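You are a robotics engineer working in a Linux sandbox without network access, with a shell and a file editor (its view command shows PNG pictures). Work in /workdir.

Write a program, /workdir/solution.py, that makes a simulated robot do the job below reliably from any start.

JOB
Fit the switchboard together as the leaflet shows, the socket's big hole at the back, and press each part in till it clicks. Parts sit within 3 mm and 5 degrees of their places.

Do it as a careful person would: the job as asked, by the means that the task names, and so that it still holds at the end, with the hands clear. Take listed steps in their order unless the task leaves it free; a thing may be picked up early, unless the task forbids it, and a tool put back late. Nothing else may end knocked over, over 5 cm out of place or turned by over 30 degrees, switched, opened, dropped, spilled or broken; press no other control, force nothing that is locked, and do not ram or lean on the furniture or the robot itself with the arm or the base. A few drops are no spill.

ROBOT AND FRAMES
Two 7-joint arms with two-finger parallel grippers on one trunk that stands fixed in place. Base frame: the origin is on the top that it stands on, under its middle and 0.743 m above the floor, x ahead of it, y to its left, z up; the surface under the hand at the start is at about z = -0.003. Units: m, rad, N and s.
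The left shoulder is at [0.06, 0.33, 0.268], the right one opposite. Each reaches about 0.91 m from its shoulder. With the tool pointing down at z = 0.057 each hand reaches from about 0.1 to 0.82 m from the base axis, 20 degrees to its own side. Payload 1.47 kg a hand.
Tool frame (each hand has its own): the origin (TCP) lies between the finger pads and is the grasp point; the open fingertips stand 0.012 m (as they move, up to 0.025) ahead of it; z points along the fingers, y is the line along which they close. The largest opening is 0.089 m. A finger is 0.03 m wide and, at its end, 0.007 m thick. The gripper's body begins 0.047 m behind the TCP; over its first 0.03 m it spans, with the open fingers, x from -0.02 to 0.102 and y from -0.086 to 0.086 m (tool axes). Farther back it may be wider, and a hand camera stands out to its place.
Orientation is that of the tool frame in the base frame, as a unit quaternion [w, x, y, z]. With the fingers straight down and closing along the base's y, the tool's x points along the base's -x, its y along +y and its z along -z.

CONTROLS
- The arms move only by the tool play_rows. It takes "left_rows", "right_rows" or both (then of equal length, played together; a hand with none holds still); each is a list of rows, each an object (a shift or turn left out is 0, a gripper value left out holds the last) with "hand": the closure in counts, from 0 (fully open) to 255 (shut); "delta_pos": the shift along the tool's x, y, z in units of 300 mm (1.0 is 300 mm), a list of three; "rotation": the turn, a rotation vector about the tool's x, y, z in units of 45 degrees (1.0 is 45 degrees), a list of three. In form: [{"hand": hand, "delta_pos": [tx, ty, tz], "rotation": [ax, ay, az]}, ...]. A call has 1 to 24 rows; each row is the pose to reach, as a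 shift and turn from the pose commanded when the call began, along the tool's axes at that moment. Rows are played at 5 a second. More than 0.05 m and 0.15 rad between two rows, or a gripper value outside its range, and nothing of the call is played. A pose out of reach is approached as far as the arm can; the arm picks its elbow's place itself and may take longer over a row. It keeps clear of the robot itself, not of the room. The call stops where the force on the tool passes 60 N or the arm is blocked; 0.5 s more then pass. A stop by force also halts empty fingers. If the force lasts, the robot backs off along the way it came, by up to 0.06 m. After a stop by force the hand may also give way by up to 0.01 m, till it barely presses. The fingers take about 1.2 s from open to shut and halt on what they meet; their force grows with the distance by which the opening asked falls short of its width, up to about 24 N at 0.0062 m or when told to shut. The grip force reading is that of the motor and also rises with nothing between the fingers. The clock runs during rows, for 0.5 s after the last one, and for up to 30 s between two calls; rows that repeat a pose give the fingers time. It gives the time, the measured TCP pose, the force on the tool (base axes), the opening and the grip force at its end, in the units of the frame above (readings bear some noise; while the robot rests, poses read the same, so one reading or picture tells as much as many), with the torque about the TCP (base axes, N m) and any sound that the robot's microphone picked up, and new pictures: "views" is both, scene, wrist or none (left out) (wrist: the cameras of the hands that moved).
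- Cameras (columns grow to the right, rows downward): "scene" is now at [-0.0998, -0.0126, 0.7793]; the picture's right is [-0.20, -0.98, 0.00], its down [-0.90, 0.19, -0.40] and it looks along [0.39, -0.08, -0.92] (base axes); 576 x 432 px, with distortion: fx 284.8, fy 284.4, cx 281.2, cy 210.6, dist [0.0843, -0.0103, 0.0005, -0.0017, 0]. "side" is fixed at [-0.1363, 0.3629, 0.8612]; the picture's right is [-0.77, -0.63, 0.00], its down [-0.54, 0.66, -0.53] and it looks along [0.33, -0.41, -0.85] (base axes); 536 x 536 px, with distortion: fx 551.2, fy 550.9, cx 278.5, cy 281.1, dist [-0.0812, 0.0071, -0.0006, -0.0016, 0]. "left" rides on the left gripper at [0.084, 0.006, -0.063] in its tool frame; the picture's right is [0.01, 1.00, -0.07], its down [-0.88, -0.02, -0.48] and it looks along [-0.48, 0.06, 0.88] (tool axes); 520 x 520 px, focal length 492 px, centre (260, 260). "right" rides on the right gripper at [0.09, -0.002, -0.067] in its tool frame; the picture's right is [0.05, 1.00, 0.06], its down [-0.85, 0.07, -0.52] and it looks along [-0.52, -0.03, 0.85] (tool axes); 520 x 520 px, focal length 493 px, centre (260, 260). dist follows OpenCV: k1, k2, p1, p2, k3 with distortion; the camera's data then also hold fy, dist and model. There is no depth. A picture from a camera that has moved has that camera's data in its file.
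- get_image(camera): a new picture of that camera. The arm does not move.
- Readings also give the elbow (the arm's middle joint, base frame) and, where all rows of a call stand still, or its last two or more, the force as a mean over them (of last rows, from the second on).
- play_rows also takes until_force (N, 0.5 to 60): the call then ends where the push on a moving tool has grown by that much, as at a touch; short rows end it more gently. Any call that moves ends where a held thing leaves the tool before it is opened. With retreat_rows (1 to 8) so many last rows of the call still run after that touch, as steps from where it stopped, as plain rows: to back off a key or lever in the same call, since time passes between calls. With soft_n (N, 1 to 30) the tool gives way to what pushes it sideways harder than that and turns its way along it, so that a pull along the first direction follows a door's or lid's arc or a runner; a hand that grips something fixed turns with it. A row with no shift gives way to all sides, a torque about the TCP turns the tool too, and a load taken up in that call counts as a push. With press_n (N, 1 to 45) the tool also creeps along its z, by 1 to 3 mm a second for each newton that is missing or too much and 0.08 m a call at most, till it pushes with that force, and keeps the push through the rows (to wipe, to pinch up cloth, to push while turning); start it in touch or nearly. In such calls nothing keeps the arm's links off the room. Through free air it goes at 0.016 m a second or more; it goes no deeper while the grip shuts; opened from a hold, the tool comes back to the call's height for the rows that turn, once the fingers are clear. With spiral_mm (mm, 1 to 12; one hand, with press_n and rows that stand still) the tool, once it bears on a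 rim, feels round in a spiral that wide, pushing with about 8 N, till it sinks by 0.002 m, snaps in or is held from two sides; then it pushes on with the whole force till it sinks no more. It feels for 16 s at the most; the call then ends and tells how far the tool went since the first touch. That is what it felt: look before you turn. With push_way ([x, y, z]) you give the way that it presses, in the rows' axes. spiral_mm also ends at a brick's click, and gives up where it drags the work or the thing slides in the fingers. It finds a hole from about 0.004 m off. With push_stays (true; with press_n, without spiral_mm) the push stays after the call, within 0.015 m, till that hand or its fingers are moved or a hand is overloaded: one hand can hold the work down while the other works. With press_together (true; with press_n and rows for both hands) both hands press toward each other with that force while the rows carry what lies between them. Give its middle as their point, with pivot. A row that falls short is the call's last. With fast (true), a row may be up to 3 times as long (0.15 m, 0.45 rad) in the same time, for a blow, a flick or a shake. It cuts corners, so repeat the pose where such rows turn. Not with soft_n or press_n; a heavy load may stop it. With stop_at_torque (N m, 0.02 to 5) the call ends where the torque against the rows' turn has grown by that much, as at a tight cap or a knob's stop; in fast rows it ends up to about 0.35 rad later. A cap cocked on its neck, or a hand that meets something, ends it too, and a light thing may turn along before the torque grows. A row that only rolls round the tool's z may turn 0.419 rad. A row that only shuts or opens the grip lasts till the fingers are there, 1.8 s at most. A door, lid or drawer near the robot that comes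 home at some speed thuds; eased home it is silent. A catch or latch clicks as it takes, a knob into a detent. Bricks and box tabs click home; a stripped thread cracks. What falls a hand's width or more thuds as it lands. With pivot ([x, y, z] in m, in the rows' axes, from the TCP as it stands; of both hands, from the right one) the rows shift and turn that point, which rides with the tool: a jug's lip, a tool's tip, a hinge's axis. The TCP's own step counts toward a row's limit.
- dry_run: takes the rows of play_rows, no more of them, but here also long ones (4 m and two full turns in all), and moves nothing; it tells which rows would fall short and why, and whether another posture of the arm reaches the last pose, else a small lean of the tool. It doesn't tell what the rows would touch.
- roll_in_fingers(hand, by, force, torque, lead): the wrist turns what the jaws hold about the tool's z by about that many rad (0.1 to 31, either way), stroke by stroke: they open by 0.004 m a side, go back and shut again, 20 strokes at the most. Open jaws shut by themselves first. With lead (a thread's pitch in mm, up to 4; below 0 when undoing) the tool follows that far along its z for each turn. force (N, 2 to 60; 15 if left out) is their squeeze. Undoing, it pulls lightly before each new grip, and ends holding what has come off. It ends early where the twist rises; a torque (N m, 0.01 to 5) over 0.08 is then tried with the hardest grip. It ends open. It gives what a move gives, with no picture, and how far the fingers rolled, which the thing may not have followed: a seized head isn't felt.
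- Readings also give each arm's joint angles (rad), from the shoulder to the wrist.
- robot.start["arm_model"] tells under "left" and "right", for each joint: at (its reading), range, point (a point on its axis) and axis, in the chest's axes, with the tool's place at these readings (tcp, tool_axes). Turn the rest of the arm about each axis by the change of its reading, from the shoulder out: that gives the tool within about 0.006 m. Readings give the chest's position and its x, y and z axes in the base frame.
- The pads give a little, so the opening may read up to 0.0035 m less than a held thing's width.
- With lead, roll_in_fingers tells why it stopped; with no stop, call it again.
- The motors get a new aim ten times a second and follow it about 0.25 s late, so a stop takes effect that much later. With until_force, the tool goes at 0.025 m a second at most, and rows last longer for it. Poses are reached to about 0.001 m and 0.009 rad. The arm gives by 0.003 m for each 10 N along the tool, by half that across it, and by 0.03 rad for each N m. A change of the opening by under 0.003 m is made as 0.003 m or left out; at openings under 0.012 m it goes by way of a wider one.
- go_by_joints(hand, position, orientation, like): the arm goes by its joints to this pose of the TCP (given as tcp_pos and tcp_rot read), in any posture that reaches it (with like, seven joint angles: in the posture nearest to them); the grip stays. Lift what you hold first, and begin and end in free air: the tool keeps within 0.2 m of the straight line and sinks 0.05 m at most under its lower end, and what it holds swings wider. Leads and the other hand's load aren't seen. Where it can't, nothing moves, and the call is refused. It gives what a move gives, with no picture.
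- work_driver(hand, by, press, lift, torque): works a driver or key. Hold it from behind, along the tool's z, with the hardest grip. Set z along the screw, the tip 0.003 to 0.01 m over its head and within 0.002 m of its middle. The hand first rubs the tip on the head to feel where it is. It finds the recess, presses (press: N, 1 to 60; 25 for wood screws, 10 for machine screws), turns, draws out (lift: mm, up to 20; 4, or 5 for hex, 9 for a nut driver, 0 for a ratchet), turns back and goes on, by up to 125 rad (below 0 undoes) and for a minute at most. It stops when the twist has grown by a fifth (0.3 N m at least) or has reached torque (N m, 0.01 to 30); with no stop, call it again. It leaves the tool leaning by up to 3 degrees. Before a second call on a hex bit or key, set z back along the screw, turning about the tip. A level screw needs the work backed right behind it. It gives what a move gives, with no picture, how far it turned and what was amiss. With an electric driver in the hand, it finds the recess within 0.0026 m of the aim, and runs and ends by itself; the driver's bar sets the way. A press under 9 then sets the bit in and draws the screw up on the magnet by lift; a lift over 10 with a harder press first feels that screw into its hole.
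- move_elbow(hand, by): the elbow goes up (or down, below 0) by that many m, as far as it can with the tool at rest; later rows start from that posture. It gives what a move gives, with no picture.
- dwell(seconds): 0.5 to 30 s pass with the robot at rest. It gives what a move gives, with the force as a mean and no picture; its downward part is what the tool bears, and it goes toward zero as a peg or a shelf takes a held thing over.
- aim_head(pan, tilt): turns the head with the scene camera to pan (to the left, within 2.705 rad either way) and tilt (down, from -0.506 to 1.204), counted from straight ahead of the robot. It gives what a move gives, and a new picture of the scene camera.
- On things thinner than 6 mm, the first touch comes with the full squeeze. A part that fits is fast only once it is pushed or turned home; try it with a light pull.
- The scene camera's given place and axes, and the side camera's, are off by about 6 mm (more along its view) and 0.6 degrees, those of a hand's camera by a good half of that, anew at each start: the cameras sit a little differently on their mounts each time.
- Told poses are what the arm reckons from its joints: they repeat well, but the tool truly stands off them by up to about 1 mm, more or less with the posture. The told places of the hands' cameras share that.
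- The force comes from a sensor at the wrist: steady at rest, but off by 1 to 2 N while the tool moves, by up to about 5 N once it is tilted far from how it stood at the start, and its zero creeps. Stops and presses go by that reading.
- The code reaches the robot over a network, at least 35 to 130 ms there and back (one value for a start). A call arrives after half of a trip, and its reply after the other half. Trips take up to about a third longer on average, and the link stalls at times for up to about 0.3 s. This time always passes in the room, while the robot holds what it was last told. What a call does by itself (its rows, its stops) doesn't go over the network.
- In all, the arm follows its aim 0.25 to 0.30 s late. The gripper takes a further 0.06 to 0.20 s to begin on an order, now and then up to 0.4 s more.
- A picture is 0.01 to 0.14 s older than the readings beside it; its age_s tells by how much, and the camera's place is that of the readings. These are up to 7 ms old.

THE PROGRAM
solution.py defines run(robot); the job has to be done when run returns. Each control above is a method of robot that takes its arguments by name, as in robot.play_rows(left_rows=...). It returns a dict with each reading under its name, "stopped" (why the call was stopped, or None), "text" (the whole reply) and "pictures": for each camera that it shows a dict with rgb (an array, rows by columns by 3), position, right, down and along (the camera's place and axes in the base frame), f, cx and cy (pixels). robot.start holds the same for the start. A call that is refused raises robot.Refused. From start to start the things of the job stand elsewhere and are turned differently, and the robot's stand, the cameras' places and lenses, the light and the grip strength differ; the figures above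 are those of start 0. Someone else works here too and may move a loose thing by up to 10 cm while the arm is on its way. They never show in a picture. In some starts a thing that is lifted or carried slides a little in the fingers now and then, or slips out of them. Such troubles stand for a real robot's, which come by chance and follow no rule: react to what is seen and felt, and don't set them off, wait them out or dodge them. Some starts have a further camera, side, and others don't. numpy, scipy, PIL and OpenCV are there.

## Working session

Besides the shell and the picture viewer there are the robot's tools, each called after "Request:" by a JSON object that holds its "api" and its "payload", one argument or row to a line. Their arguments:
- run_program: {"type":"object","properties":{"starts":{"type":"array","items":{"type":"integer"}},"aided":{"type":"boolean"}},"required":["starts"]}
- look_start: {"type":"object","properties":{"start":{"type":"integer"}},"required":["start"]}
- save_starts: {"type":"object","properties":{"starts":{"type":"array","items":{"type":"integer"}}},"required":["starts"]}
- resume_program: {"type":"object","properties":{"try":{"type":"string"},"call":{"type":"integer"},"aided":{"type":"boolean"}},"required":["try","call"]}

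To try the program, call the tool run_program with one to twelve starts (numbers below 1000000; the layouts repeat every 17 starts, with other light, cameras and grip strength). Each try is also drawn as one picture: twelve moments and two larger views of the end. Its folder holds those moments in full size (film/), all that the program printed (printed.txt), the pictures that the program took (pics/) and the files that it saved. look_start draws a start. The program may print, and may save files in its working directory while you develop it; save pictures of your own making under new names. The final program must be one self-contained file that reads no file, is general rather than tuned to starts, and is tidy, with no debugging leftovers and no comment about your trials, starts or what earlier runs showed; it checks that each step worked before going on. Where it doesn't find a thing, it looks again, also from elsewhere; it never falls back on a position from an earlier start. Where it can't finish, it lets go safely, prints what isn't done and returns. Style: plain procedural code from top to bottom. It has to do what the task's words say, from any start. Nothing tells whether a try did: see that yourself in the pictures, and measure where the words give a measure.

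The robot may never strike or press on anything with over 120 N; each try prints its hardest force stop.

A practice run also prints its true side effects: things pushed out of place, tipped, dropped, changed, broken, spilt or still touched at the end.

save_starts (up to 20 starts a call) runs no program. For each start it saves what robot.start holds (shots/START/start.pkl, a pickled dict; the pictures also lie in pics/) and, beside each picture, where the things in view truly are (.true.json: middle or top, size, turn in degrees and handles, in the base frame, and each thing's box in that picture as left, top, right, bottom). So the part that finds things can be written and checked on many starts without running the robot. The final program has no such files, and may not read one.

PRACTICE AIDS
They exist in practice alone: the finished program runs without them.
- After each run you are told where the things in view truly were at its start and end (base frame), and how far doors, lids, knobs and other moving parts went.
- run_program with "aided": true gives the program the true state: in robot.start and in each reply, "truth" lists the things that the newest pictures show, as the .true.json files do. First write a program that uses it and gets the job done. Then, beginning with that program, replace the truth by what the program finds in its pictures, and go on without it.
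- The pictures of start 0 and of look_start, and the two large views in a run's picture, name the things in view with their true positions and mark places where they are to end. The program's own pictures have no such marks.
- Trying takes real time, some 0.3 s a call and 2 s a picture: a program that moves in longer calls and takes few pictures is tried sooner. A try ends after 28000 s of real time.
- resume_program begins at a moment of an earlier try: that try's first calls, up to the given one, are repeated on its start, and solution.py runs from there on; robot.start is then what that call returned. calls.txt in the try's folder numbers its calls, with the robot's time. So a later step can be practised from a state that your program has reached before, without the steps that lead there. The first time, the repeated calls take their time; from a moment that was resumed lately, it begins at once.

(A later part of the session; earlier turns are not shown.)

```bash
cd /workdir && cat src/k_plan.py src/l_work.py
```

```text
# ---------------------------------------------------------------- choosing grips

LEAN_STEP = np.radians(82.75 / 6)
LEAN_LIMITS = (-0.52, 1.0)
HOVER = 0.05
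TIPPING = -1.93 * Y  # a module that is let go at this tilt falls onto its side

# The ways to pinch a part: the turn of the closing line from its y, then in mm its width there and
# the bounds for the fingertips' corners: across, lowest and highest.
NARROW_PINCHES = [(0, 40, 9, 12, 30), (np.pi / 2, 22.7, 17.5, 12, 30)]
PINCHES = {"socket": [(0, 40, 20.5, 14, 28), (np.pi / 2, 46.4, 17.5, 14, 28)],
           "switch": NARROW_PINCHES, "pilot light": NARROW_PINCHES, "dimmer": NARROW_PINCHES,
           "cover": [(0, 56, 90, 1.8, 7.2)], "knob": [(0, 18, 30, 2, 13)]}


def grips_for(kind):
    """Tool poses in the part's frame, from all round each closing line, with a roomy and a tight opening."""
    grips, scale = [], world["scale"]
    angles = [0] if kind == "cover" else np.arange(14) * LEAN_STEP
    shifts = [0, 0.035] if kind == "cover" else [0]
    for (turn, *sizes), side, angle, shift in itertools.product(PINCHES[kind], (0, np.pi), angles, shifts):
        width, across, lowest, highest = np.array(sizes) * MM * scale
        sine, cosine = abs(np.sin(angle)), np.cos(angle)
        tip = [shift + max(FINGER_HALF_WIDTH * abs(cosine) - across, -0.02 * sine), 0,
               lowest + FINGER_HALF_WIDTH * sine if cosine > -0.4 else highest - FINGER_HALF_WIDTH * sine]
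        plane = frame(turn=(turn + side) * Z)
        for hand, yaw, (play, cost) in itertools.product(HANDS, (0, np.pi), ((0.02, 0), (0.009, 1))):
            tips = plane @ frame(tip, angle * Y) @ tool_down((0, 0, 0), yaw)
            grips.append({"hand": hand, "tool": tips @ frame(-tip_reach(width) * Z), "width": width,
                          "opening": width + play, "toward": plane[:3, 0],
                          "corners": carry(tips, [FINGER_HALF_WIDTH * X, -FINGER_HALF_WIDTH * X]),
                          "cost": cost + 30 * shift + 0.5 * (cosine < -0.4)})
    return grips


def lean_cost(part, pose, grip, seated):
    """How awkward a grip is on the part in this pose, obstacles aside."""
    tool = pose @ grip["tool"]
    lean = np.arctan2(tool[2, 0], -tool[2, 2])
    if abs(tool[2, 1]) > 0.1 or not LEAN_LIMITS[0] < lean < LEAN_LIMITS[1]:
        return np.inf
    if carry(pose, grip["corners"])[:, 2].min() < world["table"] + MM:
        return np.inf
    if seated and PINCHES[part["kind"]] is NARROW_PINCHES:
        if pose[:3, :3] @ grip["toward"] @ world["board"]["pose"][:3, 0] < 0.5:
            return np.inf
    return 1 + grip["cost"] + (1.5 if seated else 0.4) * lean ** 2


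def working_poses(tool, upright=True):
    """The pose from which the tool comes, straight above or partly back along the fingers, and the pose itself."""
    return [shifted(tool, HOVER * (Z if upright else 0.5 * (Z - tool[:3, 2]))), tool]


def free_spots(part, seat):
    """Roomy places on the table for setting a part down, each with its cost."""
    grid = np.array(list(itertools.product(np.arange(0.05, 0.6, 0.02), np.arange(-0.8, 0.8, 0.02), [0.02], [0])))
    grid[:, 2] += world["table"]
    from_parts = box_gaps(grid[:, None], part_boxes([part]))
    from_rest = np.minimum(room_gaps(grid[:, None]), box_gaps(grid[:, None], STAND_BOXES) - 0.04)
    detour = sum(np.linalg.norm(grid[:, :2] - pose[:2, 3], axis=1) for pose in (part["pose"], seat))
    costs = np.where((from_parts > 0.05) & (from_rest > 0.06),
                     detour + 8 * (0.14 - from_rest).clip(0, None) + 10 * (0.08 - from_parts).clip(0, None), np.inf)
    spots = []
    while len(spots) < 7 and costs.min() < np.inf:
        spots.append((grid[costs.argmin(), :2], costs.min()))
        costs[np.linalg.norm(grid[:, :2] - spots[-1][0], axis=1) < 0.09] = np.inf
    return spots


def next_move(part, seat):
    """The first move of the best chain of pick-ups and set-downs that ends at the seat, or None.

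    Places and grips are the nodes of a graph; an edge is weighed exactly once a best chain uses it."""
    kind, grips = part["kind"], grips_for(part["kind"])
    tilts = [(tilt, 0) for tilt in RESTS[kind]] + [(TIPPING, 2)] * (kind in CAPS)
    starts = [(pose, 0) for pose in alike(kind, part["pose"])]
    stages = [(resting(kind, spot, yaw, tilt), cost / 2 + extra)
              for spot, cost in free_spots(part, seat) for yaw in COMPASS for tilt, extra in tilts]
    goals = [(pose, 0) for pose in alike(kind, seat)]
    if is_toppled_socket(part):
        goals = [(pose, cost) for pose, cost in stages if pose[2, 2] > 0.9]
    places, ends = starts + goals + stages, range(len(starts), len(starts + goals))
    seated = [apart(pose, seat)[0] < 0.03 for pose, _ in places]
    known = np.array([[cost + lean_cost(part, pose, grip, seated[p]) for grip in grips]
                      for p, (pose, cost) in enumerate(places)])
    costs, postures = known + 0.6, {}
    while goals:
        rows, columns = np.nonzero(costs < np.inf)
        graph = csr_matrix((costs[rows, columns], (rows, columns + len(places))), (sum(costs.shape),) * 2)
        lengths, before, _ = dijkstra(graph, False, ends, True, min_only=True)
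        chain = [lengths[:len(starts)].argmin()]
        if lengths[chain[0]] == np.inf:
            break
        while chain[-1] not in ends:
            chain.append(before[chain[-1]])
        edges = [(min(pair), max(pair) - len(places)) for pair in zip(chain, chain[1:])]
        fresh = [edge for edge in edges if edge not in postures]
        if not fresh:
            return {"grip": grips[edges[0][1]], "from": places[chain[0]][0], "to": places[chain[2]][0],
                    "seats": seated[chain[2]], "posture": postures[edges[0]], "moves": len(chain) // 2}
        p, g = min(fresh)
        cost, postures[p, g] = reach(grips[g]["hand"], working_poses(places[p][0] @ grips[g]["tool"], seated[p]),
                                     grips[g]["opening"], [part] + assembly() * int(seated[p]))
        costs[p, g] = known[p, g] + cost
    return None


def assembly():
    return [world["board"]] + [part for part in world["parts"] if part.get("fitted")]


def seat_of(part):
    return world["board"]["pose"] @ frame(part["seat"] * MM * world["scale"])


# ---------------------------------------------------------------- handling the parts

IN_HAND = [0.003, 0.0004, 0.003, 0.01, 0.1, 0.01, 0]
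IN_SEAT = [0.001, 0.001, 0.006, 0.03, 0.08, 0.01, 0]

# In mm above its seat: where a part first meets what it fits into, and where it is safely in.
DEPTHS = {"cover": (12, 4), "knob": (8.5, 4.5)} | dict.fromkeys(CAPS, (CAP_FOOT, 9.5))


def in_seat(part):
    return part["pose"] is not None and apart(part["pose"], seat_of(part))[0] < 0.03


def doubt_all():
    for part in others_than(assembly()):
        if not in_seat(part):
            forget(part)


def let_go(hand):
    held, world["held"][hand] = world["held"][hand], None
    set_gap(hand, held["grip"]["opening"])
    withdraw(hand, working_poses(tool_pose(hand), in_seat(held["part"]))[0])


def check_hold(hand, view):
    """Measure how the part sits in the fingers; tells whether it is still there."""
    held, tool = world["held"][hand], tool_pose(hand)
    part = held["part"]
    if holds(hand) and any(track(view, [part], np.multiply(IN_HAND, k), tool[:3, :3]) for k in (1, 3)):
        held["in_hand"] = inverse(tool) @ part["pose"]
    return holds(hand)


def is_right_way_round(view, part):
    turned = dict(part, pose=part["pose"] @ frame(turn=np.pi * Z))
    return len(alike(part["kind"], part["pose"])) > 1 or fit([view], [part], ON_TABLE)[1] > fit([view], [turned], ON_TABLE)[1]


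def pick_up(part, move):
    """Take a part from where it rests; tells whether the hand has it."""
    grip, hand = move["grip"], move["grip"]["hand"]
    part["pose"] = move["from"]
    if not work_at(hand, move["posture"], grip["opening"]):
        return False
    view, axes = take_view(hand), world["board"]["pose"][:3, :3]
    if not (track(view, [part], IN_SEAT if in_seat(part) else ON_TABLE, axes) and is_right_way_round(view, part)):
        forget(part)
        return False
    hover, tool = working_poses(part["pose"] @ grip["tool"], in_seat(part))
    slide(hand, between(hover, tool, 0.15))
    if lower(hand, tool) > 0.004:
        doubt_all()
    else:
        set_gap(hand, grip["width"] - 0.012)
        world["held"][hand] = {"part": part, "grip": grip, "in_hand": inverse(tool_pose(hand)) @ part["pose"]}
    return withdraw(hand, hover) and holds(hand)


def carry_over(hand, targets, seated):
    """Bring the held part over one of the poses and tell which; None if that fails."""
    held = world["held"][hand]
    options = [(hand, working_poses(target @ inverse(held["in_hand"]), seated)) for target in targets]
    chosen = approach(options, held["grip"]["opening"], assembly() * seated)
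    return chosen[1][1] @ held["in_hand"] if chosen and holds(hand) else None


def set_down(hand, *targets):
    """Put the held part on the table in one of the poses; tells whether it was let go there."""
    held, target = world["held"][hand], carry_over(hand, targets, False)
    if target is None or not check_hold(hand, take_view(hand)):
        return False
    hover, tool = working_poses(shifted(target, -MM * Z) @ inverse(held["in_hand"]), False)
    slide(hand, between(hover, tool, 0.15))
    if lower(hand, tool, 4) > 0.007:
        withdraw(hand, hover)
        doubt_all()
        return False
    held["part"]["pose"] = target
    let_go(hand)
    return True


def insert(hand, target):
    """Set the held part into its seat; tells whether it was let go there."""
    held, on_board = world["held"][hand], inverse(world["board"]["pose"]) @ target
    part = held["part"]
    entry, inside = np.multiply(DEPTHS[part["kind"]], MM * world["scale"])
    if carry_over(hand, [target], True) is None:
        return False
    for attempt in range(4):
        view = take_view(hand)
        if not (check_hold(hand, view) and track(view, assembly(), ON_TABLE, others=[part])):
            return False
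        tool = world["board"]["pose"] @ on_board @ inverse(held["in_hand"])
        slide(hand, shifted(tool, (entry + 0.016) * Z), 0.01, still=1)
        short = lower(hand, shifted(tool, MM * Z), step=0.002)
        if short + MM > inside and attempt > 1:
            slide(hand, tool_pose(hand), still=2, press_n=10, spiral_mm=3, push_way=(-tool_pose(hand)[2, :3]).tolist())
        short = tool_pose(hand)[2, 3] - tool[2, 3]
        if short < inside:
            let_go(hand)
            return True
        withdraw(hand, shifted(tool, (entry + 0.02) * Z))
    return False


def empty(hand):
    """Put what the hand holds on a free spot of the table."""
    held = world["held"][hand]
    if holds(hand):
        part = held["part"]
        for spot, _ in free_spots(part, seat_of(part)):
            poses = [pose for yaw, tilt in itertools.product(COMPASS, RESTS[part["kind"]])
                     for pose in alike(part["kind"], resting(part["kind"], spot, yaw, tilt))]
            if holds(hand):
                set_down(hand, *(pose for pose in poses if lean_cost(part, pose, held["grip"], False) < np.inf))
    if holds(hand):
        lower(hand, shifted(tool_pose(hand), (world["table"] - tool_pose(hand)[2, 3]) * Z))
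    if world["held"][hand]:
        let_go(hand)


def height_in_seat(view, part):
    """How far the picture shows a part to stand above its seat; None if it isn't there."""
    if track(view, assembly(), ON_TABLE) and track(view, [part], IN_SEAT, world["board"]["pose"][:3, :3]):
        return part["pose"][2, 3] - seat_of(part)[2, 3]
    forget(part)
    return None


def pressing_poses(part):
    """The opening, and the tool poses in which the fingertips rest on the seated part."""
    kind, scale = part["kind"], world["scale"]
    top = CAP_TOP * MM if kind == "dimmer" else SHAPES[kind]["corners"][:, 2].max()
    gap = {"knob": 0, "cover": 0.046 * scale}.get(kind, 0.016)
    aside = 0.006 * (PINCHES[kind] is NARROW_PINCHES)
    yaws = COMPASS if kind in ("knob", "socket") else (0, np.pi)
    return gap, [seat_of(part) @ tool_down([aside, 0, top * scale + tip_reach(gap)], yaw) for yaw in yaws]


def push_in(hand, tool, clicks):
    """Push the fingertips down to a pose, harder and harder till there is a click, unless the part jams on its way."""
    short = lower(hand, tool, 10, 0.002)
    for force in (25, 50):
        if world["clicks"] == clicks and short < 0.006:
            lower(hand, shifted(tool, -0.0004 * force * Z), force, MM)
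    withdraw(hand, shifted(tool, HOVER * Z))
    return short < 0.006


def press_home(part, clicks):
    """Press a part that stands in its seat; tells whether it has clicked and is seen to be home."""
    gap, poses = pressing_poses(part)
    chosen = approach([(hand, working_poses(pose)) for hand in HANDS for pose in poses], 0.06, assembly() + [part])
    if not chosen:
        return False
    hand, on_board, sunk = chosen[0], inverse(world["board"]["pose"]) @ chosen[1][1], True
    for attempt in range(4):
        height = height_in_seat(take_view(hand), part)
        if height is None or not sunk:
            return False
        if height < 0.002 and (world["clicks"] > clicks or attempt == 3):
            return True
        tool = world["board"]["pose"] @ on_board
        set_gap(hand, gap)
        slide(hand, shifted(tool, (height + 0.012) * Z), 0.01, still=1)
        sunk = push_in(hand, tool, clicks)
        set_gap(hand, 0.06)
    return False


def fit_part(part):
    """Bring a part into its seat, by way of the table where the grip has to change, and press it home."""
    clicks = world["clicks"]
    for _ in range(12):
        if not in_seat(part):
            forget(part)
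        find_missing()
        if part["pose"] is None:
            return False
        move = next_move(part, seat_of(part))
        if not (move and pick_up(part, move) and (insert if move["seats"] else set_down)(move["grip"]["hand"], move["to"])):
            for hand in HANDS:
                empty(hand)
            if not find_board():
                return False
        elif move["seats"] and press_home(part, clicks):
            part.update(fitted=True, pose=seat_of(part))
            return True
    return False


def run(robot):
    begin(robot)
    if survey():
        all(fit_part(part) for part in world["parts"][1:])
    for hand in HANDS:
        park(hand)
    undone = [part["kind"] for part in world["parts"][1:] if not part.get("fitted")]
    print("Not fitted: " + ", ".join(undone) if undone else "The switchboard is fitted together.")
```

```bash
cd /workdir && cat src/f_views.py src/g_fit.py
```

```text
# ---------------------------------------------------------------- pictures

def view_of(camera, picture):
    """A picture freed of distortion, with its camera's data, taken with the robot as it stands now."""
    lens = np.array([[picture["f"], 0, picture["cx"] - 0.5], [0, picture.get("fy", picture["f"]), picture["cy"] - 0.5], Z])
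    shades = cv2.GaussianBlur(picture["rgb"].astype(np.float32), (0, 0), 0.7) + 12
    shades = cv2.undistort(shades, lens, np.array(picture.get("dist", np.zeros(5)), float))
    view = {"camera": camera, "told": told_pose(picture), "offset": np.eye(4), "lens": lens,
            "shades": np.maximum(shades, 12) / np.float32(np.percentile(shades, 80))}
    inside = ndimage.minimum_filter(shades[..., 0], 7, mode="constant") > 11
    view["robot"] = robot_depth(view) * inside
    view["tint"], view["bare"] = against_table(view)
    return view


def camera_pose(view):
    return view["told"] @ world["fix"][view["camera"]] @ view["offset"]


def project(view, points):
    """The pixels and depths of points."""
    local = carry(inverse(camera_pose(view)), points) @ view["lens"].T
    return local[..., :2] / np.maximum(local[..., 2:], 0.01), local[..., 2]


def lookup(image, pixels):
    column, row = np.moveaxis(pixels + 0.5, -1, 0).astype(int)
    return image[row.clip(0, image.shape[0] - 1), column.clip(0, image.shape[1] - 1)]


def sight(view, points):
    """The pixels of points, and which of them lie in the picture and not behind the robot."""
    pixels, depth = project(view, points)
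    return pixels, (depth > 0.02) & (depth < lookup(view["robot"], pixels))


def box_corners(pose, half):
    return carry(pose, half * list(itertools.product((-1, 1), repeat=3)))


def paint_hull(image, view, points, value, margin=0):
    outline = cv2.convexHull(project(view, points)[0].round().astype(np.int32))
    cv2.fillConvexPoly(image, outline, value)
    cv2.polylines(image, [outline], True, value, 2 * margin + 1)


def robot_depth(view):
    """How far each pixel sees before it meets the robot; nought along the picture's border."""
    balls = [MAST_BALLS]
    for hand in HANDS:
        balls += [link[0] for link in arm_balls(hand, posture_now(hand))]
        balls += [placed(tool_pose(hand)[None], group)[0] for group in hand_balls(hand, gap_now(hand))]
    balls = np.vstack(balls)
    depths = project(view, balls[:, :3])[1]
    sphere = 1.1 * unit(np.array(list(itertools.product((-1, 0, 1), repeat=3))))
    image = np.full(view["shades"].shape[:2], 9, np.float32)
    for pose, half in STAND_BOXES:
        corners = box_corners(pose, half)
        if project(view, corners)[1].min() > 0.02:
            paint_hull(image, view, corners, project(view, corners)[1].min() - 0.05, 3)
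    for k in np.argsort(-depths):
        if depths[k] > balls[k, 3] + 0.01:
            paint_hull(image, view, balls[k, :3] + (balls[k, 3] + MM) * sphere, depths[k] - balls[k, 3], 3)
    return image


def ground_points(step):
    """A grid of points on the table's plane, over the whole room."""
    x, y = (low + np.arange(round(count * ROOM_CELL / step)) * step for low, count in zip(ROOM_CORNER[:2], ROOM_CELLS))
    return np.stack(np.broadcast_arrays(x[:, None], y, world["table"]), 2)


def share_of(mask, size):
    return cv2.blur(mask.astype(np.float32), (size, size))


def spread(values, known):
    """A smooth image that follows the values where they are known."""
    size = known.shape[::-1]
    small = cv2.resize(np.dstack([values * known[..., None], known]).astype(np.float32), None, fx=0.125, fy=0.125,
                       interpolation=cv2.INTER_AREA)
    small = sum(weight * cv2.GaussianBlur(small, (0, 0), width) for width, weight in ((2, 1), (6, 0.03), (25, 0.001)))
    return cv2.resize(small[..., :-1] / np.maximum(small[..., -1:], 1e-12), size)


def against_table(view):
    """Each pixel's lightness, warmth and greenness against the table top near it, and where that lies bare."""
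    mixer = np.array([[1 / 3, 1 / 3, 1 / 3], [1, 0, -1], [-0.5, 1, -0.5]], np.float32)
    tint = np.log(view["shades"]) @ mixer.T
    soft = cv2.GaussianBlur(tint, (0, 0), 1.3)
    rough = cv2.morphologyEx(soft[..., 0], cv2.MORPH_GRADIENT, np.ones((9, 9)))
    plain = (rough < 0.14) & (soft[..., 0] > np.percentile(soft[..., 0], 90) - 0.7)
    ground = ground_points(0.02).reshape(-1, 3)
    pixels, seen = sight(view, ground)
    nearest = np.argsort(np.linalg.norm(ground - view["told"][:3, 3], axis=1) + 9 * ~(seen & lookup(plain, pixels)))
    samples = lookup(soft, pixels[nearest[:np.clip(seen.sum() // 2, 1, 400)]])[:, 1:]
    votes = (np.linalg.norm(samples[:, None] - samples, axis=2) < 0.07).sum(1) * np.exp(-3 * samples[:, 0])
    bare = np.linalg.norm(soft[..., 1:] - samples[votes.argmax()], axis=2) < 0.07
    for _ in range(6):
        table = spread(soft, bare & (rough < 0.14))
        light, warm, green = np.moveaxis(soft - table, -1, 0)
        bare = (np.hypot(warm, 1.5 * green) < 0.1) & (np.abs(light + 0.15) < 0.4) & (view["robot"] > 8)
    return tint - table, bare


# ---------------------------------------------------------------- fitting shapes to edges in pictures

def corners_of(part):
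    return carry(part["pose"], SHAPES[part["kind"]]["corners"] * size_of(part))


def foot_of(part):
    corners = corners_of(part)
    return np.r_[part_box(part)[0][:2, 3], corners[:, 2].min()]


def is_toppled_socket(part):
    """Which way round a socket is can be told for certain only while it stands upright."""
    return part["kind"] == "socket" and part["pose"][2, 2] < 0.9


def covered(parts, points, eye):
    """Which points the parts hide from the eye."""
    flags = np.zeros(len(points), bool)
    for part in parts:
        back = inverse(part["pose"])
        flags |= hidden(SHAPES[part["kind"]]["solids"], carry(back, points) / size_of(part),
                        carry(back, eye) / size_of(part))
    return flags


def edges_in(view, parts, others, span):
    """The parts' visible edge points, their shift across the edge in pixels for each m that they move,
    and the picture's contrast across the edge in half-pixel steps from -span to span."""
    eye, points, tangents = camera_pose(view)[:3, 3], [], []
    for part in parts:
        shape = SHAPES[part["kind"]]
        sightline = carry(inverse(part["pose"]), eye) / size_of(part) - shape["points"]
        first, second = ((sightline * shape[face]).sum(1) > 0 for face in ("first", "second"))
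        shown = ~shape["faint"] | (first != second)
        if is_toppled_socket(part):
            shown &= np.abs(shape["points"][:, :2]).max(1) > 0.015
        points.append(carry(part["pose"], shape["points"][shown] * size_of(part)))
        tangents.append(shape["tangents"][shown] @ part["pose"][:3, :3].T)
    points, tangents = np.vstack(points), np.vstack(tangents)
    pixels, seen = sight(view, points)
    rates = np.stack([project(view, points + 1e-5 * axis)[0] - pixels for axis in (X, Y, Z)], 2) / 1e-5
    along = np.einsum("nij,nj->ni", rates, tangents)
    seen &= ~covered(list(parts) + list(others), points, eye) & (np.abs((unit(eye - points) * tangents).sum(1)) < 0.93)
    if seen.sum() < 20:
        return None
    points, pixels, rates, along = points[seen], pixels[seen], rates[seen], unit(along[seen])
    across = along[:, ::-1] * [1, -1]
    line = pixels[:, None] + np.arange(-2 * span - 1, 2 * span + 2)[:, None] / 2 * across[:, None]
    shades = sum(cv2.remap(view["shades"], (line + k * along[:, None]).astype(np.float32), None, cv2.INTER_CUBIC,
                           borderMode=cv2.BORDER_REPLICATE) for k in (-1.5, 0, 1.5)) / 3
    contrast = np.linalg.norm(shades[:, 2:] - shades[:, :-2], axis=2)
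    return points, np.einsum("ni,nij->nj", across, rates), contrast


def crests(contrast):
    """The strength, from 0 to 1, of the edges that the contrast profiles cross."""
    crest = np.zeros_like(contrast)
    crest[:, 1:-1] = (contrast[:, 1:-1] >= contrast[:, :-2]) & (contrast[:, 1:-1] > contrast[:, 2:])
    return crest * contrast ** 2 / (contrast ** 2 + 0.05 ** 2)


def nearest_edges(contrast, span):
    """How many pixels off the likeliest edge lies on each profile, and the trust in it."""
    offsets = np.arange(-2 * span, 2 * span + 1) / 2
    strength = crests(contrast)
    rows, best = np.arange(len(contrast)), (strength * np.exp(-(offsets / span) ** 2))[:, 1:-1].argmax(1) + 1
    before, at, after = (contrast[rows, best + k] for k in (-1, 0, 1))
    miss = offsets[best] + (0.25 * (before - after) / np.minimum(before - 2 * at + after, -1e-6)).clip(-0.5, 0.5)
    return miss, strength[rows, best] / (1 + (3 * miss / span) ** 2)


def leverage(points, rates, pivot, axes):
    """The edges' shift for a body's shift along and turn about the axes, and for its growth."""
    arms = points - pivot
    return np.c_[rates @ axes, np.cross(arms, rates) @ axes, (arms * rates).sum(1)]


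def nudge(parts, pivot, axes, change):
    motion = frame(pivot + axes @ change[:3], axes @ change[3:6]) @ frame(-pivot)
    for part in parts:
        part["pose"] = motion @ shifted(part["pose"], change[6] * (part["pose"][:3, 3] - pivot))
        if "scale" in part:
            part["scale"] *= 1 + change[6]


def settle(views, parts, doubt, others, axes):
    """One try at a fit: a random search that narrows, then least squares."""
    parts, total = [dict(part) for part in parts], np.zeros(7)
    for width, span in ((1, 40), (0.5, 20), (0.25, 10), (0, 4), (0, 3), (0, 2), (0, 2)):
        edges = [found for found in (edges_in(view, parts, others, span) for view in views) if found]
        if not edges:
            return parts, 0.0
        points, rates, contrast = map(np.vstack, zip(*edges))
        pivot = foot_of(parts[0])
        levers = leverage(points, rates, pivot, axes) * doubt
        if width:
            trials = world["random"].normal(0, width, (1200, 7)) * np.linspace(0, 1.5, 1200)[:, None]
            some = np.linspace(0, len(points) - 1, min(len(points), 250)).astype(int)
            blur = max(1.5, 0.25 * width * np.linalg.norm(levers, axis=1).mean())
            nearness = (ndimage.gaussian_filter1d(crests(contrast[some]), blur) * 2.5 * blur).clip(0, 1)
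            steps = (2 * (trials @ levers[some].T + span)).round().astype(int).clip(0, 4 * span)
            merits = nearness[np.arange(len(some)), steps].mean(1) - 0.004 * ((trials + total) ** 2) @ (doubt > 0)
            change = trials[merits.argmax()]
        else:
            miss, trust = nearest_edges(contrast, span)
            weighted = levers.T * trust / span ** 2
            change = np.linalg.solve(weighted @ levers + np.eye(7), weighted @ miss - total)
        total += change
        nudge(parts, pivot, axes, change * doubt)
    return parts, crests(contrast)[:, 2:-2].max(1).mean()


def fit(views, parts, doubt, others=(), axes=np.eye(3), tries=3):
    """Copies of the parts moved as one body onto the pictures' edges, and how well they then match, from 0 to 1.

    The doubt tells how far they may be off: along and about the axes, and in size."""
    return max((settle(views, parts, np.array(doubt), others, axes) for _ in range(tries)), key=lambda found: found[1])


def traced(view, part):
    """Points on the part's edges, each with the plane through the camera in which it is seen, and the trust in it."""
    (seen,), match = fit([view], [part], [0.006, 0.006, 0.004, 0.01, 0.01, 0.02, 0], others_than([part]))
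    edges = edges_in(view, [seen], others_than([part]), 3)
    if match < 0.55 or not edges:
        return None
    points, rates, contrast = edges
    miss, trust = nearest_edges(contrast, 3)
    rays = points - camera_pose(view)[:3, 3]
    planes = (rates - (miss / (rays ** 2).sum(1))[:, None] * rays) @ camera_pose(view)[:3, :3]
    return carry(inverse(seen["pose"]), points) / world["scale"], planes, trust


def calibrate(views):
    """Fit the table's height, the parts' size and places and the hand cameras' mounts to the pictures together."""
    parts = others_than([])
    traces = {(v, p): traced(view, part) for v, view in enumerate(views) for p, part in enumerate(parts)
              if sight(view, corners_of(part))[1].mean() > 0.6}
    doubt = np.r_[0.01, 0.06, np.tile(np.repeat([0.004, 0.007], 3), 2),
                  np.tile(np.repeat([0.0004, 0.001], 3), len(views)), np.full(3 * len(parts), 0.05)]
    for _ in range(4):
        settings = [world["fix"][hand] for hand in HANDS] + [view["offset"] for view in views]
        state = np.r_[world["table"] + 0.004, world["scale"] - 1,
                      np.ravel([(pose[:3, 3], turn_of(pose)) for pose in settings]), np.zeros(3 * len(parts))]
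        normal, pull = np.diag(doubt ** -2), -state / doubt ** 2
        for v, p in filter(traces.get, traces):
            local, planes, trust = traces[v, p]
            camera, points = camera_pose(views[v]), carry(parts[p]["pose"], local * world["scale"])
            rates = planes @ camera[:3, :3].T
            of_part = leverage(points, rates, foot_of(parts[p]), np.eye(3))
            of_camera = -leverage(points, rates, camera[:3, 3], camera[:3, :3])[:, :6]
            levers = np.c_[of_part[:, [2, 6]], of_camera, of_camera, of_part[:, [0, 1, 5]]]
            columns = np.r_[0, 1, 2 + 6 * HANDS.index(views[v]["camera"]) + np.arange(6), 14 + 6 * v + np.arange(6),
                            14 + 6 * len(views) + 3 * p + np.arange(3)]
            normal[np.ix_(columns, columns)] += levers.T * trust / 4 @ levers
            pull[columns] += levers.T * trust / 4 @ (rates * (camera[:3, 3] - points)).sum(1)
        (rise, growth), shifts, moves = np.split(np.linalg.solve(normal, pull), [2, 14 + 6 * len(views)])
        for pose, shift in zip(settings, shifts.reshape(-1, 2, 3)):
            pose[:] = pose @ frame(*shift)
        for part, (x, y, turn) in zip(parts, moves.reshape(-1, 3)):
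            nudge([part], foot_of(part), np.eye(3), np.array([x, y, rise, 0, 0, turn, growth]))
        world["table"] += rise
        world["scale"] *= 1 + growth
```

```bash
cd /workdir && cat src/h_find.py src/i_room.py src/j_survey.py
```

```text
# ---------------------------------------------------------------- finding things in pictures

def alike(kind, pose):
    """The poses in which a part looks and fits the same."""
    count = {"socket": 1 + is_toppled_socket({"kind": kind, "pose": pose}), "board": 1, "knob": 12}.get(kind, 2)
    return [pose @ frame(turn=2 * np.pi * k / count * Z) for k in range(count)]


def resting(kind, spot, yaw, tilt):
    pose = frame([spot[0], spot[1], world["table"]], yaw * Z) @ frame(turn=tilt)
    return shifted(pose, -(SHAPES[kind]["corners"] @ pose[2, :3]).min() * world["scale"] * Z)


def ramp(values, low, high):
    return ((values - low) / (high - low)).clip(0, 1)


def likeness(view, stuff):
    """How much each pixel looks like the stuff, from 0 to 1."""
    light, warm = view["tint"][..., 0], view["tint"][..., 1]
    neutral = ramp(warm, 0.6, 0.4)
    if stuff == "table":
        return view["bare"] * ramp(warm, 0.14, 0.04)
    if stuff == "dark":
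        return neutral * ramp(warm, -0.25, -0.05) * np.maximum(ramp(light, -0.1, -0.5), 0.35 * ramp(warm, 0.05, 0.15))
    if stuff == "white":
        return neutral * ramp(warm, 0.02, 0.12) * ramp(light, -1.0, 0.25)
    if stuff == "grey":
        return neutral * ramp(warm, 0.02, 0.1) * ramp(light, 0.45, 0.2) * ramp(light, -1.0, -0.2)
    if stuff == "hole":
        return np.maximum(ramp(warm, 0.2, 0.5), ramp(light, 0.1, -0.5))
    return ramp(warm, 0, -0.18) if stuff == "blue" else ramp(warm, 0.28, 0.55)


@functools.cache
def face_points(kind, inset=0.0025):
    """For each stuff of a shape, points on its faces that keep clear of the edges, with their normals."""
    shape, found = SHAPES[kind], {}
    for solid in shape["solids"]:
        stuff = "table" if (kind, solid["stuff"]) == ("cover", "hole") else solid["stuff"]
        for face, normal in zip(solid["faces"], solid["normals"]):
            area = np.linalg.norm(np.cross(face, np.roll(face, -1, 0)).sum(0)) / 2
            a, b, d = face[[0, len(face) // 4, -len(face) // 4]]
            points = a + world["random"].random((int(area / inset ** 2), 2)) @ [b - a, d - a] + 0.1 * MM * normal
            points = points[cdist(points, shape["points"][~shape["faint"]]).min(1) > inset]
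            backed, buried = (hidden(shape["solids"], points, points + side * MM * normal) for side in (-1, 1))
            shown = ~backed & (normal[2] > 0.5) if solid["stuff"] == "hole" else backed & ~buried
            found.setdefault(stuff, []).extend((point, normal) for point in points[shown])
    return {stuff: np.array(pairs) for stuff, pairs in found.items() if len(pairs) > 15}


def probes_of(kind, tilt):
    """A resting part's middle, and from there points with normals on each of its stuffs and on the table round it."""
    pose, probes = resting(kind, (0, 0), 0, tilt), {"table": []}
    corners = carry(pose, SHAPES[kind]["corners"] * world["scale"])
    centre, half = (corners.min(0) + corners.max(0)) / 2, np.ptp(corners, axis=0) / 2
    for stuff, pairs in face_points(kind).items():
        pairs = pairs[pairs[:, 1] @ pose[2, :3] > np.arange(len(pairs)) % 2 - 0.5]
        probes[stuff] = [(carry(pose, point * world["scale"]) - centre, pose[:3, :3] @ normal)
                         for point, normal in pairs[::1 + len(pairs) // (60 if half[0] > 0.05 else 24)]]
    for out, share, level in itertools.product((X, Y, -X, -Y), (-0.9, 0, 0.9), (-1, 1)):
        gap = 0.0075 + 0.07 * abs(half @ out)
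        probes["table"].append(((out + share * np.cross(Z, out) + level * Z) * half + gap * out,
                                unit(0.3 * gap * Z - level * half[2] * out) + 0.3 * Z))
    return centre, {stuff: np.array(pairs) for stuff, pairs in probes.items()}


def colour_scores(views, layers, probes, spots, yaw):
    scores = np.ones(len(spots))
    for stuff, pairs in probes.items():
        points, normals = (pairs @ frame(turn=yaw * Z)[:3, :3].T).transpose(1, 0, 2)
        agreed, weighed = 0.3, 0.5
        for view, layer in zip(views, layers):
            camera, image = camera_pose(view), layer[stuff]
            to_picture = view["lens"] @ camera[:3, :3].T
            column, row, depth = ((to_picture @ (spots - camera[:3, 3]).T).astype(np.float32)[:, :, None]
                                  + (to_picture @ points.T).astype(np.float32)[:, None])
            depth = np.maximum(depth, 0.001)
            values = image[(row / depth + 0.5).clip(0, image.shape[0] - 1).astype(np.int32),
                           (column / depth + 0.5).clip(0, image.shape[1] - 1).astype(np.int32)]
            facing = (unit(camera[:3, 3] - spots) @ normals.T - 0.2).clip(0, None)
            facing *= np.where(values < 0, 0.5 / len(views), 1)
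            agreed = agreed + (facing * np.where(values < 0, 0.3, values)).sum(1)
            weighed = weighed + facing.sum(1)
        scores *= agreed / weighed
    return scores ** (1 / len(probes))


def guesses(views, kind, tilt, count):
    """The poses of a resting part that suit the pictures' colours best, each with a score from 0 to 1."""
    centre, probes = probes_of(kind, tilt)
    length = np.ptp(SHAPES[kind]["corners"], axis=0).max()
    step, turn = 0.006 + length / 30, 0.17 if length > 0.1 else 0.45
    spots = ground_points(step).reshape(-1, 3) * [1, 1, 0] + centre[2] * Z
    layers = [{stuff: np.where(view["robot"] > 8, likeness(view, stuff), -1).astype(np.float32) for stuff in probes}
              for view in views]
    promise = np.zeros(len(spots))
    for view, layer in zip(views, layers):
        pixels, seen = sight(view, spots)
        size = 1 + int(view["lens"][0, 0] * (0.02 + length) / (camera_pose(view)[2, 3] - world["table"]))
        shares = [np.minimum(cv2.blur(image.clip(0, 1), (size, size)), 0.2) for image in layer.values()]
        promise = np.maximum(promise, seen * lookup(np.prod(shares, axis=0), pixels))
    spots = spots[np.argsort(-promise)[:min(2000, (promise > 0.02 ** len(probes)).sum())]]
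    yaws = np.arange(0, 2 * np.pi / (1 if tilt.any() else len(alike(kind, np.eye(4)))), turn)
    scores, found = np.array([colour_scores(views, layers, probes, spots, yaw) for yaw in yaws]), []
    while len(found) < count and scores.any():
        y, s = np.unravel_index(scores.argmax(), scores.shape)
        scores[:, np.linalg.norm(spots - spots[s], axis=1) < 0.015 + 0.3 * length] = 0
        close = spots[s] + step / 3 * np.array(list(itertools.product(range(-3, 4), range(-3, 4), [0])))
        turns = yaws[y] + turn / 3 * np.arange(-3, 4)
        finer = np.array([colour_scores(views, layers, probes, close, yaw) for yaw in turns])
        y, s = np.unravel_index(finer.argmax(), finer.shape)
        found.append((finer[y, s], frame(close[s], turns[y] * Z) @ frame(-centre) @ resting(kind, (0, 0), 0, tilt)))
    return sorted(found, key=lambda one: -one[0])


def cap_stuff(view, part):
    """Whether a module's cap is red, blue or white."""
    pairs = face_points(part["kind"])[SHAPES[part["kind"]]["solids"][0]["stuff"]]
    points, eye = carry(part["pose"], pairs[:, 0] * size_of(part)), camera_pose(view)[:3, 3]
    pixels, seen = sight(view, points)
    seen &= ~covered([part], points, eye) & ((unit(eye - points) @ part["pose"][:3, :3] * pairs[:, 1]).sum(1) > 0.3)
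    _, warm, green = np.median(lookup(view["tint"], pixels[seen]), axis=0) if seen.any() else np.zeros(3)
    return "red" if warm - 2 * green > 0.6 else "blue" if warm < 0 else "white"


def refine(view, part):
    """Fit a roughly placed resting part, trying the ways round in which it looks nearly the same."""
    kind, upright = part["kind"], part["pose"][2, 2] > 0.99
    long = kind in ("board", "cover")
    doubt = [0.015 if long else 0.004, 0.004, 0, 0, 0, 0.06 if long else 0.18, world["size doubt"]]
    turns = {"socket": 4, "board": 2}.get(kind, 1) if upright else 1
    best = [part], 0
    for _ in range(3):
        pose = best[0][0]["pose"]
        options = [dict(best[0][0], pose=pose @ frame(turn=2 * np.pi * k / turns * Z)) for k in range(turns)]
        best = max([best] + [fit([view], [option], doubt, (), pose[:3, :3] if long else np.eye(3), 2)
                             for option in options], key=lambda one: one[1])
        if not 0.42 < best[1] < 0.9:
            break
    return best[0][0], best[1]


def detect(view, kind):
    """The parts of a kind that rest on the table in a picture, each with a merit from 0 to 1."""
    found = []
    for tilt in RESTS[kind]:
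        for score, pose in guesses([view], kind, tilt, 4):
            if score > 0.58:
                part, match = refine(view, {"kind": kind, "pose": pose, "scale": world["scale"]})
                sure = match > max(0.64, 0.56 / score) and sight(view, corners_of(part))[1].mean() > 0.9
                if sure and (kind not in CAPS or cap_stuff(view, part) == CAPS[kind]):
                    found.append((score * match * (0.7 if kind == "knob" else 1), part))
    return found


# ---------------------------------------------------------------- mapping what stands about

def find_walls(views):
    """Lines along which a dark crease parts the table from a plain surface, as (normal, offset)."""
    ground = ground_points(ROOM_CELL).reshape(-1, 3)
    votes, looks = np.zeros((2, len(ground)))
    for view in views:
        light = cv2.GaussianBlur(view["tint"][..., 0], (0, 0), 1.2)
        crease = cv2.morphologyEx(light, cv2.MORPH_BLACKHAT, np.ones((15, 15)))
        vote = ramp(crease, 0.07, 0.15) * (share_of(view["bare"], 15) > 0.25) - 0.7 * (view["bare"] & (crease < 0.05))
        pixels, seen = sight(view, ground)
        votes += seen * lookup(np.where(share_of(light < -0.65, 21) > 0.25, -0.12, vote), pixels)
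        looks += seen
    ground, votes, walls = ground[:, :2], votes / np.maximum(looks, 1), []
    normals = [np.array([np.cos(angle), np.sin(angle)]) for angle in np.radians(np.arange(360))]
    while len(walls) < 4:
        lines = np.array([np.bincount((ground @ normal / 0.02).clip(0, 60).astype(int), votes, 61)[8:60]
                          for normal in normals])
        if lines.max() < 27:
            break
        direction, distance = np.unravel_index(lines.argmax(), lines.shape)
        walls.append((normals[direction], 0.02 * (distance + 8)))
        votes[ground @ walls[-1][0] > walls[-1][1] - 0.03] = 0
    return walls


def find_leaflet(views):
    """The wedge near the board that covers the most printed paper and the least bare table in the pictures."""
    random, rays = world["random"], []
    for view in views:
        light, camera = view["tint"][..., 0], camera_pose(view)
        printed = (share_of(np.abs(cv2.Laplacian(light, -1)) > 0.08, 41) > 0.03) & (share_of(light > -0.1, 41) > 0.4)
        worth = np.where(view["bare"], -2, np.where(printed & (view["tint"][..., 1] > 0.1), 1, -0.1)) * (view["robot"] > 8)
        pixels = random.random((1500, 2)) * light.shape[::-1]
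        ends = carry(camera, 2 * np.c_[pixels, np.ones(1500)] @ np.linalg.inv(view["lens"]).T)
        rays.append(np.c_[ends, np.tile(camera[:3, 3], (1500, 1)), lookup(worth, pixels)])
    rays = random.permutation(np.vstack(rays))

    def wedge(x, y, yaw, scale):
        return {"kind": "leaflet", "pose": frame([x, y, world["table"]], yaw * Z), "scale": scale}

    def merit(guess, count):
        some = rays[:count]
        return (some[:, 6] * covered([wedge(*guess)], some[:, :3], some[:, 3:6])).mean() - 0.1 * (guess[3] - 1) ** 2

    offsets = random.uniform(-0.5, 0.5, (3000, 2))
    starts = [np.r_[foot_of(world["board"])[:2] + offset, heading(offset) + random.normal(-np.pi / 2, 0.6), 1]
              for offset in offsets]
    best = max(starts, key=lambda guess: merit(guess, 1500))
    for width in np.geomspace(1, 0.04, 30):
        trials = [best] + list(best + width * random.normal(0, [0.04, 0.04, 0.2, 0.06], (24, 4)))
        best = max(trials, key=lambda guess: merit(guess, int(2000 / width)))
    return wedge(*best) if merit(best, None) > 0.005 else None


def map_room(views):
    """Note down to what height the pictures show each place to be free, the parts and the leaflet aside,
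    and how far each point of the room is from what may stand there."""
    ground, levels, heights = ground_points(ROOM_CELL), np.arange(ROOM_CELLS[2]) * ROOM_CELL, world["heights"]
    from_feet = box_gaps(np.insert(ground.reshape(-1, 1, 3), 3, 0, axis=2), STAND_BOXES[1:]).reshape(heights.shape)
    heights[(from_feet < 0.03) | (np.hypot(ground[..., 0] / 1.3, ground[..., 1]) < 0.09)] = 0
    for view in views:
        image = view["bare"].astype(np.uint8)
        for part in others_than([]) + [world["leaflet"]] * bool(world["leaflet"]):
            if project(view, corners_of(part))[1].min() > 0.02:
                paint_hull(image, view, corners_of(part), 1, 5)
        image = cv2.morphologyEx(image, cv2.MORPH_CLOSE, np.ones((7, 7))) & (view["robot"] > 8)
        image = ndimage.binary_erosion(image, iterations=2 if view["camera"] in HANDS else 3)
        for level in levels:
            taken = heights > level
            pixels, seen = sight(view, ground[taken] + level * Z)
            heights[taken] = np.where(seen & lookup(image, pixels), level, heights[taken])
    free = levels >= ndimage.grey_opening(heights, (2, 2))[..., None]
    world["room"] = (ndimage.distance_transform_edt(free) - 0.8) * ROOM_CELL


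# ---------------------------------------------------------------- looking about

COMPASS = np.arange(12) * np.pi / 6
LOOK_LEANS = (0.5, 0.15, 0.85, -0.2)
ON_TABLE = [0.004, 0.004, 0.0003, 0, 0, 0.05, 0]


def take_view(hand):
    call("dwell", seconds=0.5)
    return view_of(hand, call("get_image", camera=hand)["pictures"][hand])


def overview():
    """The head's pictures of the whole table, with the arms out of the way."""
    for hand in HANDS:
        park(hand)
    return [view_of("scene", call("aim_head", pan=pan, tilt=1.1)["pictures"]["scene"]) for pan in (-1.2, 1.2, 0)]


def in_plain_sight(target, eye):
    """Whether the line of sight passes clear of the robot's stand and the leaflet."""
    line = np.c_[np.linspace(target, eye, 30), np.linspace(0.02, 0, 30)][None, 2:]
    fixed = np.vstack([MAST_BALLS] + [arm_balls(hand, PARKED)[0][0] for hand in HANDS])
    return (min(ball_gaps(line, fixed), box_gaps(line, STAND_BOXES[:1])) > 0
            and not (world["leaflet"] and covered([world["leaflet"]], line[0, :1, :3], eye)[0]))


def look(target, distance, leans=LOOK_LEANS, hands=HANDS, yaws=COMPASS):
    """A hand camera's picture of a point, from that far if there is room; None if it can't be had."""
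    for farther, lean in itertools.product((0, 0.07, 0.16, 0.25), leans):
        options = []
        for hand, yaw in itertools.product(hands, yaws):
            camera = tool_down((0, 0, 0), yaw, lean) @ world["mount"][hand]
            eye = target - (distance + farther) * camera[:3, 2]
            if in_plain_sight(target, eye):
                options.append((hand, [tool_down(eye - camera[:3, 3], yaw, lean)]))
        chosen = approach(options, FULL_GAP)
        if chosen:
            return take_view(chosen[0])
    return None


def missing():
    return [part for part in world["parts"] if part["pose"] is None]


def forget(part):
    if part["pose"] is not None:
        part.update(last=foot_of(part), pose=None)


def track(view, parts, doubt, axes=np.eye(3), others=()):
    """Follow parts in a new picture; tells whether they are about where they were thought to be."""
    seen, match, others = parts, 0, others_than(parts) + list(others)
    for _ in range(4):
        again, better = fit([view], seen, doubt, others, axes, 4)
        if better < match + 0.01:
            break
        seen, match = again, better
    if match > 0.55:
        for part, copy in zip(parts, seen):
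            part["pose"] = copy["pose"]
    return match > 0.55


def lose_moved(view, parts):
    """Forget the places of the parts that the picture ought to show and doesn't, and tell which they are."""
    gone = [part for part in parts if sight(view, corners_of(part))[1].all() and not track(view, [part], ON_TABLE)]
    for part in gone:
        forget(part)
    return gone


def adopt(wanted, sightings):
    """Share out the best sightings among the wanted parts, no two in one place."""
    for part in wanted:
        part["pose"] = None
    for _, seen in sorted(sightings, key=lambda one: -one[0]):
        takers = [part for part in wanted if part["pose"] is None and part["kind"] == seen["kind"]]
        if takers and box_gaps(np.r_[part_box(seen)[0][:3, 3], 0.006][None, None], part_boxes()) > 0:
            takers[0]["pose"] = seen["pose"]


def promise_of(ground, hints):
    """How likely a missing part is to lie at each point of the table."""
    places = [(0.01, 0.3 * X)] + [(0.03, foot_of(part)) for part in others_than([])]
    for part in missing():
        places += hints.get(part["kind"], []) + ([(1, part["last"])] if "last" in part else [])
    spans = np.linalg.norm(ground[:, :, None] - [place for _, place in places], axis=3)
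    promise = ((np.exp(-spans / 0.04) + 0.1 * np.exp(-spans / 0.15)) * [weight for weight, _ in places]).max(2)
    if world["board"]["pose"] is not None:
        promise *= np.exp(-(np.linalg.norm(ground - foot_of(world["board"]), axis=2) / 0.35) ** 2)
    for normal, offset in world["walls"]:
        promise[ground[..., :2] @ normal > offset] = 0
    return promise


def search(hints, distance, looks):
    """Look the table over, the likeliest places first, till no part is missing."""
    ground, wanted, sightings = ground_points(0.02), missing(), []
    unseen = np.ones(ground.shape[:2])
    for _ in range(looks):
        if not missing():
            break
        worth = unseen * ndimage.gaussian_filter(unseen * promise_of(ground, hints), 4)
        cell = np.unravel_index(worth.argmax(), worth.shape)
        view = look(ground[cell], distance, LOOK_LEANS if unseen[cell] == 1 else world["random"].permutation(LOOK_LEANS))
        unseen[np.linalg.norm(ground - ground[cell], axis=2) < 0.05] *= 0.3
        if view:
            unseen[ndimage.binary_erosion(sight(view, ground)[1], iterations=2)] *= 0.05
            world["views"].append(view)
            wanted += lose_moved(view, others_than(wanted + assembly()))
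            for kind in dict.fromkeys(part["kind"] for part in wanted):
                sightings += detect(view, kind)
                sizes = [seen["scale"] for _, seen in sightings if seen["kind"] == "board"]
                if sizes:
                    world["scale"], world["size doubt"] = sizes[0], 0.01
            adopt(wanted, sightings)
    return not missing()


def hints_in(views):
    """For each missing kind, the places where the head's pictures show something like it, each with a weight."""
    return {kind: [(score ** 4, foot_of({"kind": kind, "pose": pose}))
                   for tilt in RESTS[kind][:2] for score, pose in guesses(views, kind, tilt, 3)]
            for kind in dict.fromkeys(part["kind"] for part in missing())}


def find_missing():
    """Look for the parts whose places are in doubt, first where they were last and then everywhere."""
    before = len(world["views"])
    found = search({}, 0.3, 2 + len(missing())) or search(hints_in(overview()), 0.4, 10)
    map_room(world["views"][before:])
    return found


def find_board():
    """Make sure of the board's place, and follow it with all that it bears if it has been moved."""
    for distance in (0.35, 0.45, 0.55):
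        view = look(foot_of(world["board"]), distance)
        if view and not track(view, assembly(), ON_TABLE):
            shifts = itertools.product(np.arange(-0.12, 0.13, 0.02), np.arange(-0.12, 0.13, 0.02), [0])
            seen, match = max((fit([view], [dict(part, pose=shifted(part["pose"], shift)) for part in assembly()],
                                   np.multiply(ON_TABLE, 2), tries=1) for shift in shifts), key=lambda one: one[1])
            if not track(view, seen, ON_TABLE):
                continue
            for part, copy in zip(assembly(), seen):
                part["pose"] = copy["pose"]
        if view:
            return True
    return False


def true_up():
    """Calibrate on close pictures of the parts, from several sides with each hand."""
    views = list(world["views"])
    for hand in sorted(HANDS, key=lambda hand: -np.abs(posture_now(hand) - PARKED).max()):
        for yaws, leans in zip(np.split(COMPASS, 3), [(0, 0.25, 0.6), (0.9, 0.6, 0.1), (0, 0.25, 0.6)]):
            looks = (look(part_box(part)[0][:3, 3], 0.22, leans, [hand], yaws) for part in world["parts"])
            views += itertools.islice(filter(None, looks), 1)
    calibrate(views)


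def survey():
    """Find the parts and what stands round them; tells whether all were found."""
    world["board"] = {"kind": "board", "pose": None}
    world["parts"] = [world["board"]] + [{"kind": kind, "pose": None, "seat": seat} for kind, seat in STEPS]
    for hand in HANDS:
        withdraw(hand, shifted(tool_pose(hand), max(0.38 - tool_pose(hand)[2, 3], 0) * Z))
    scenes = overview()
    world["walls"] = find_walls(scenes)
    if not search(hints_in(scenes), 0.45, 20):
        return False
    calibrate(world["views"])
    leaflet = find_leaflet(scenes + world["views"])
    if leaflet:
        world["views"] += filter(None, [look((foot_of(leaflet) + foot_of(world["board"])) / 2, 0.55)])
        world["leaflet"] = find_leaflet(scenes + world["views"])
    map_room(scenes + world["views"])
    true_up()
    return True
```

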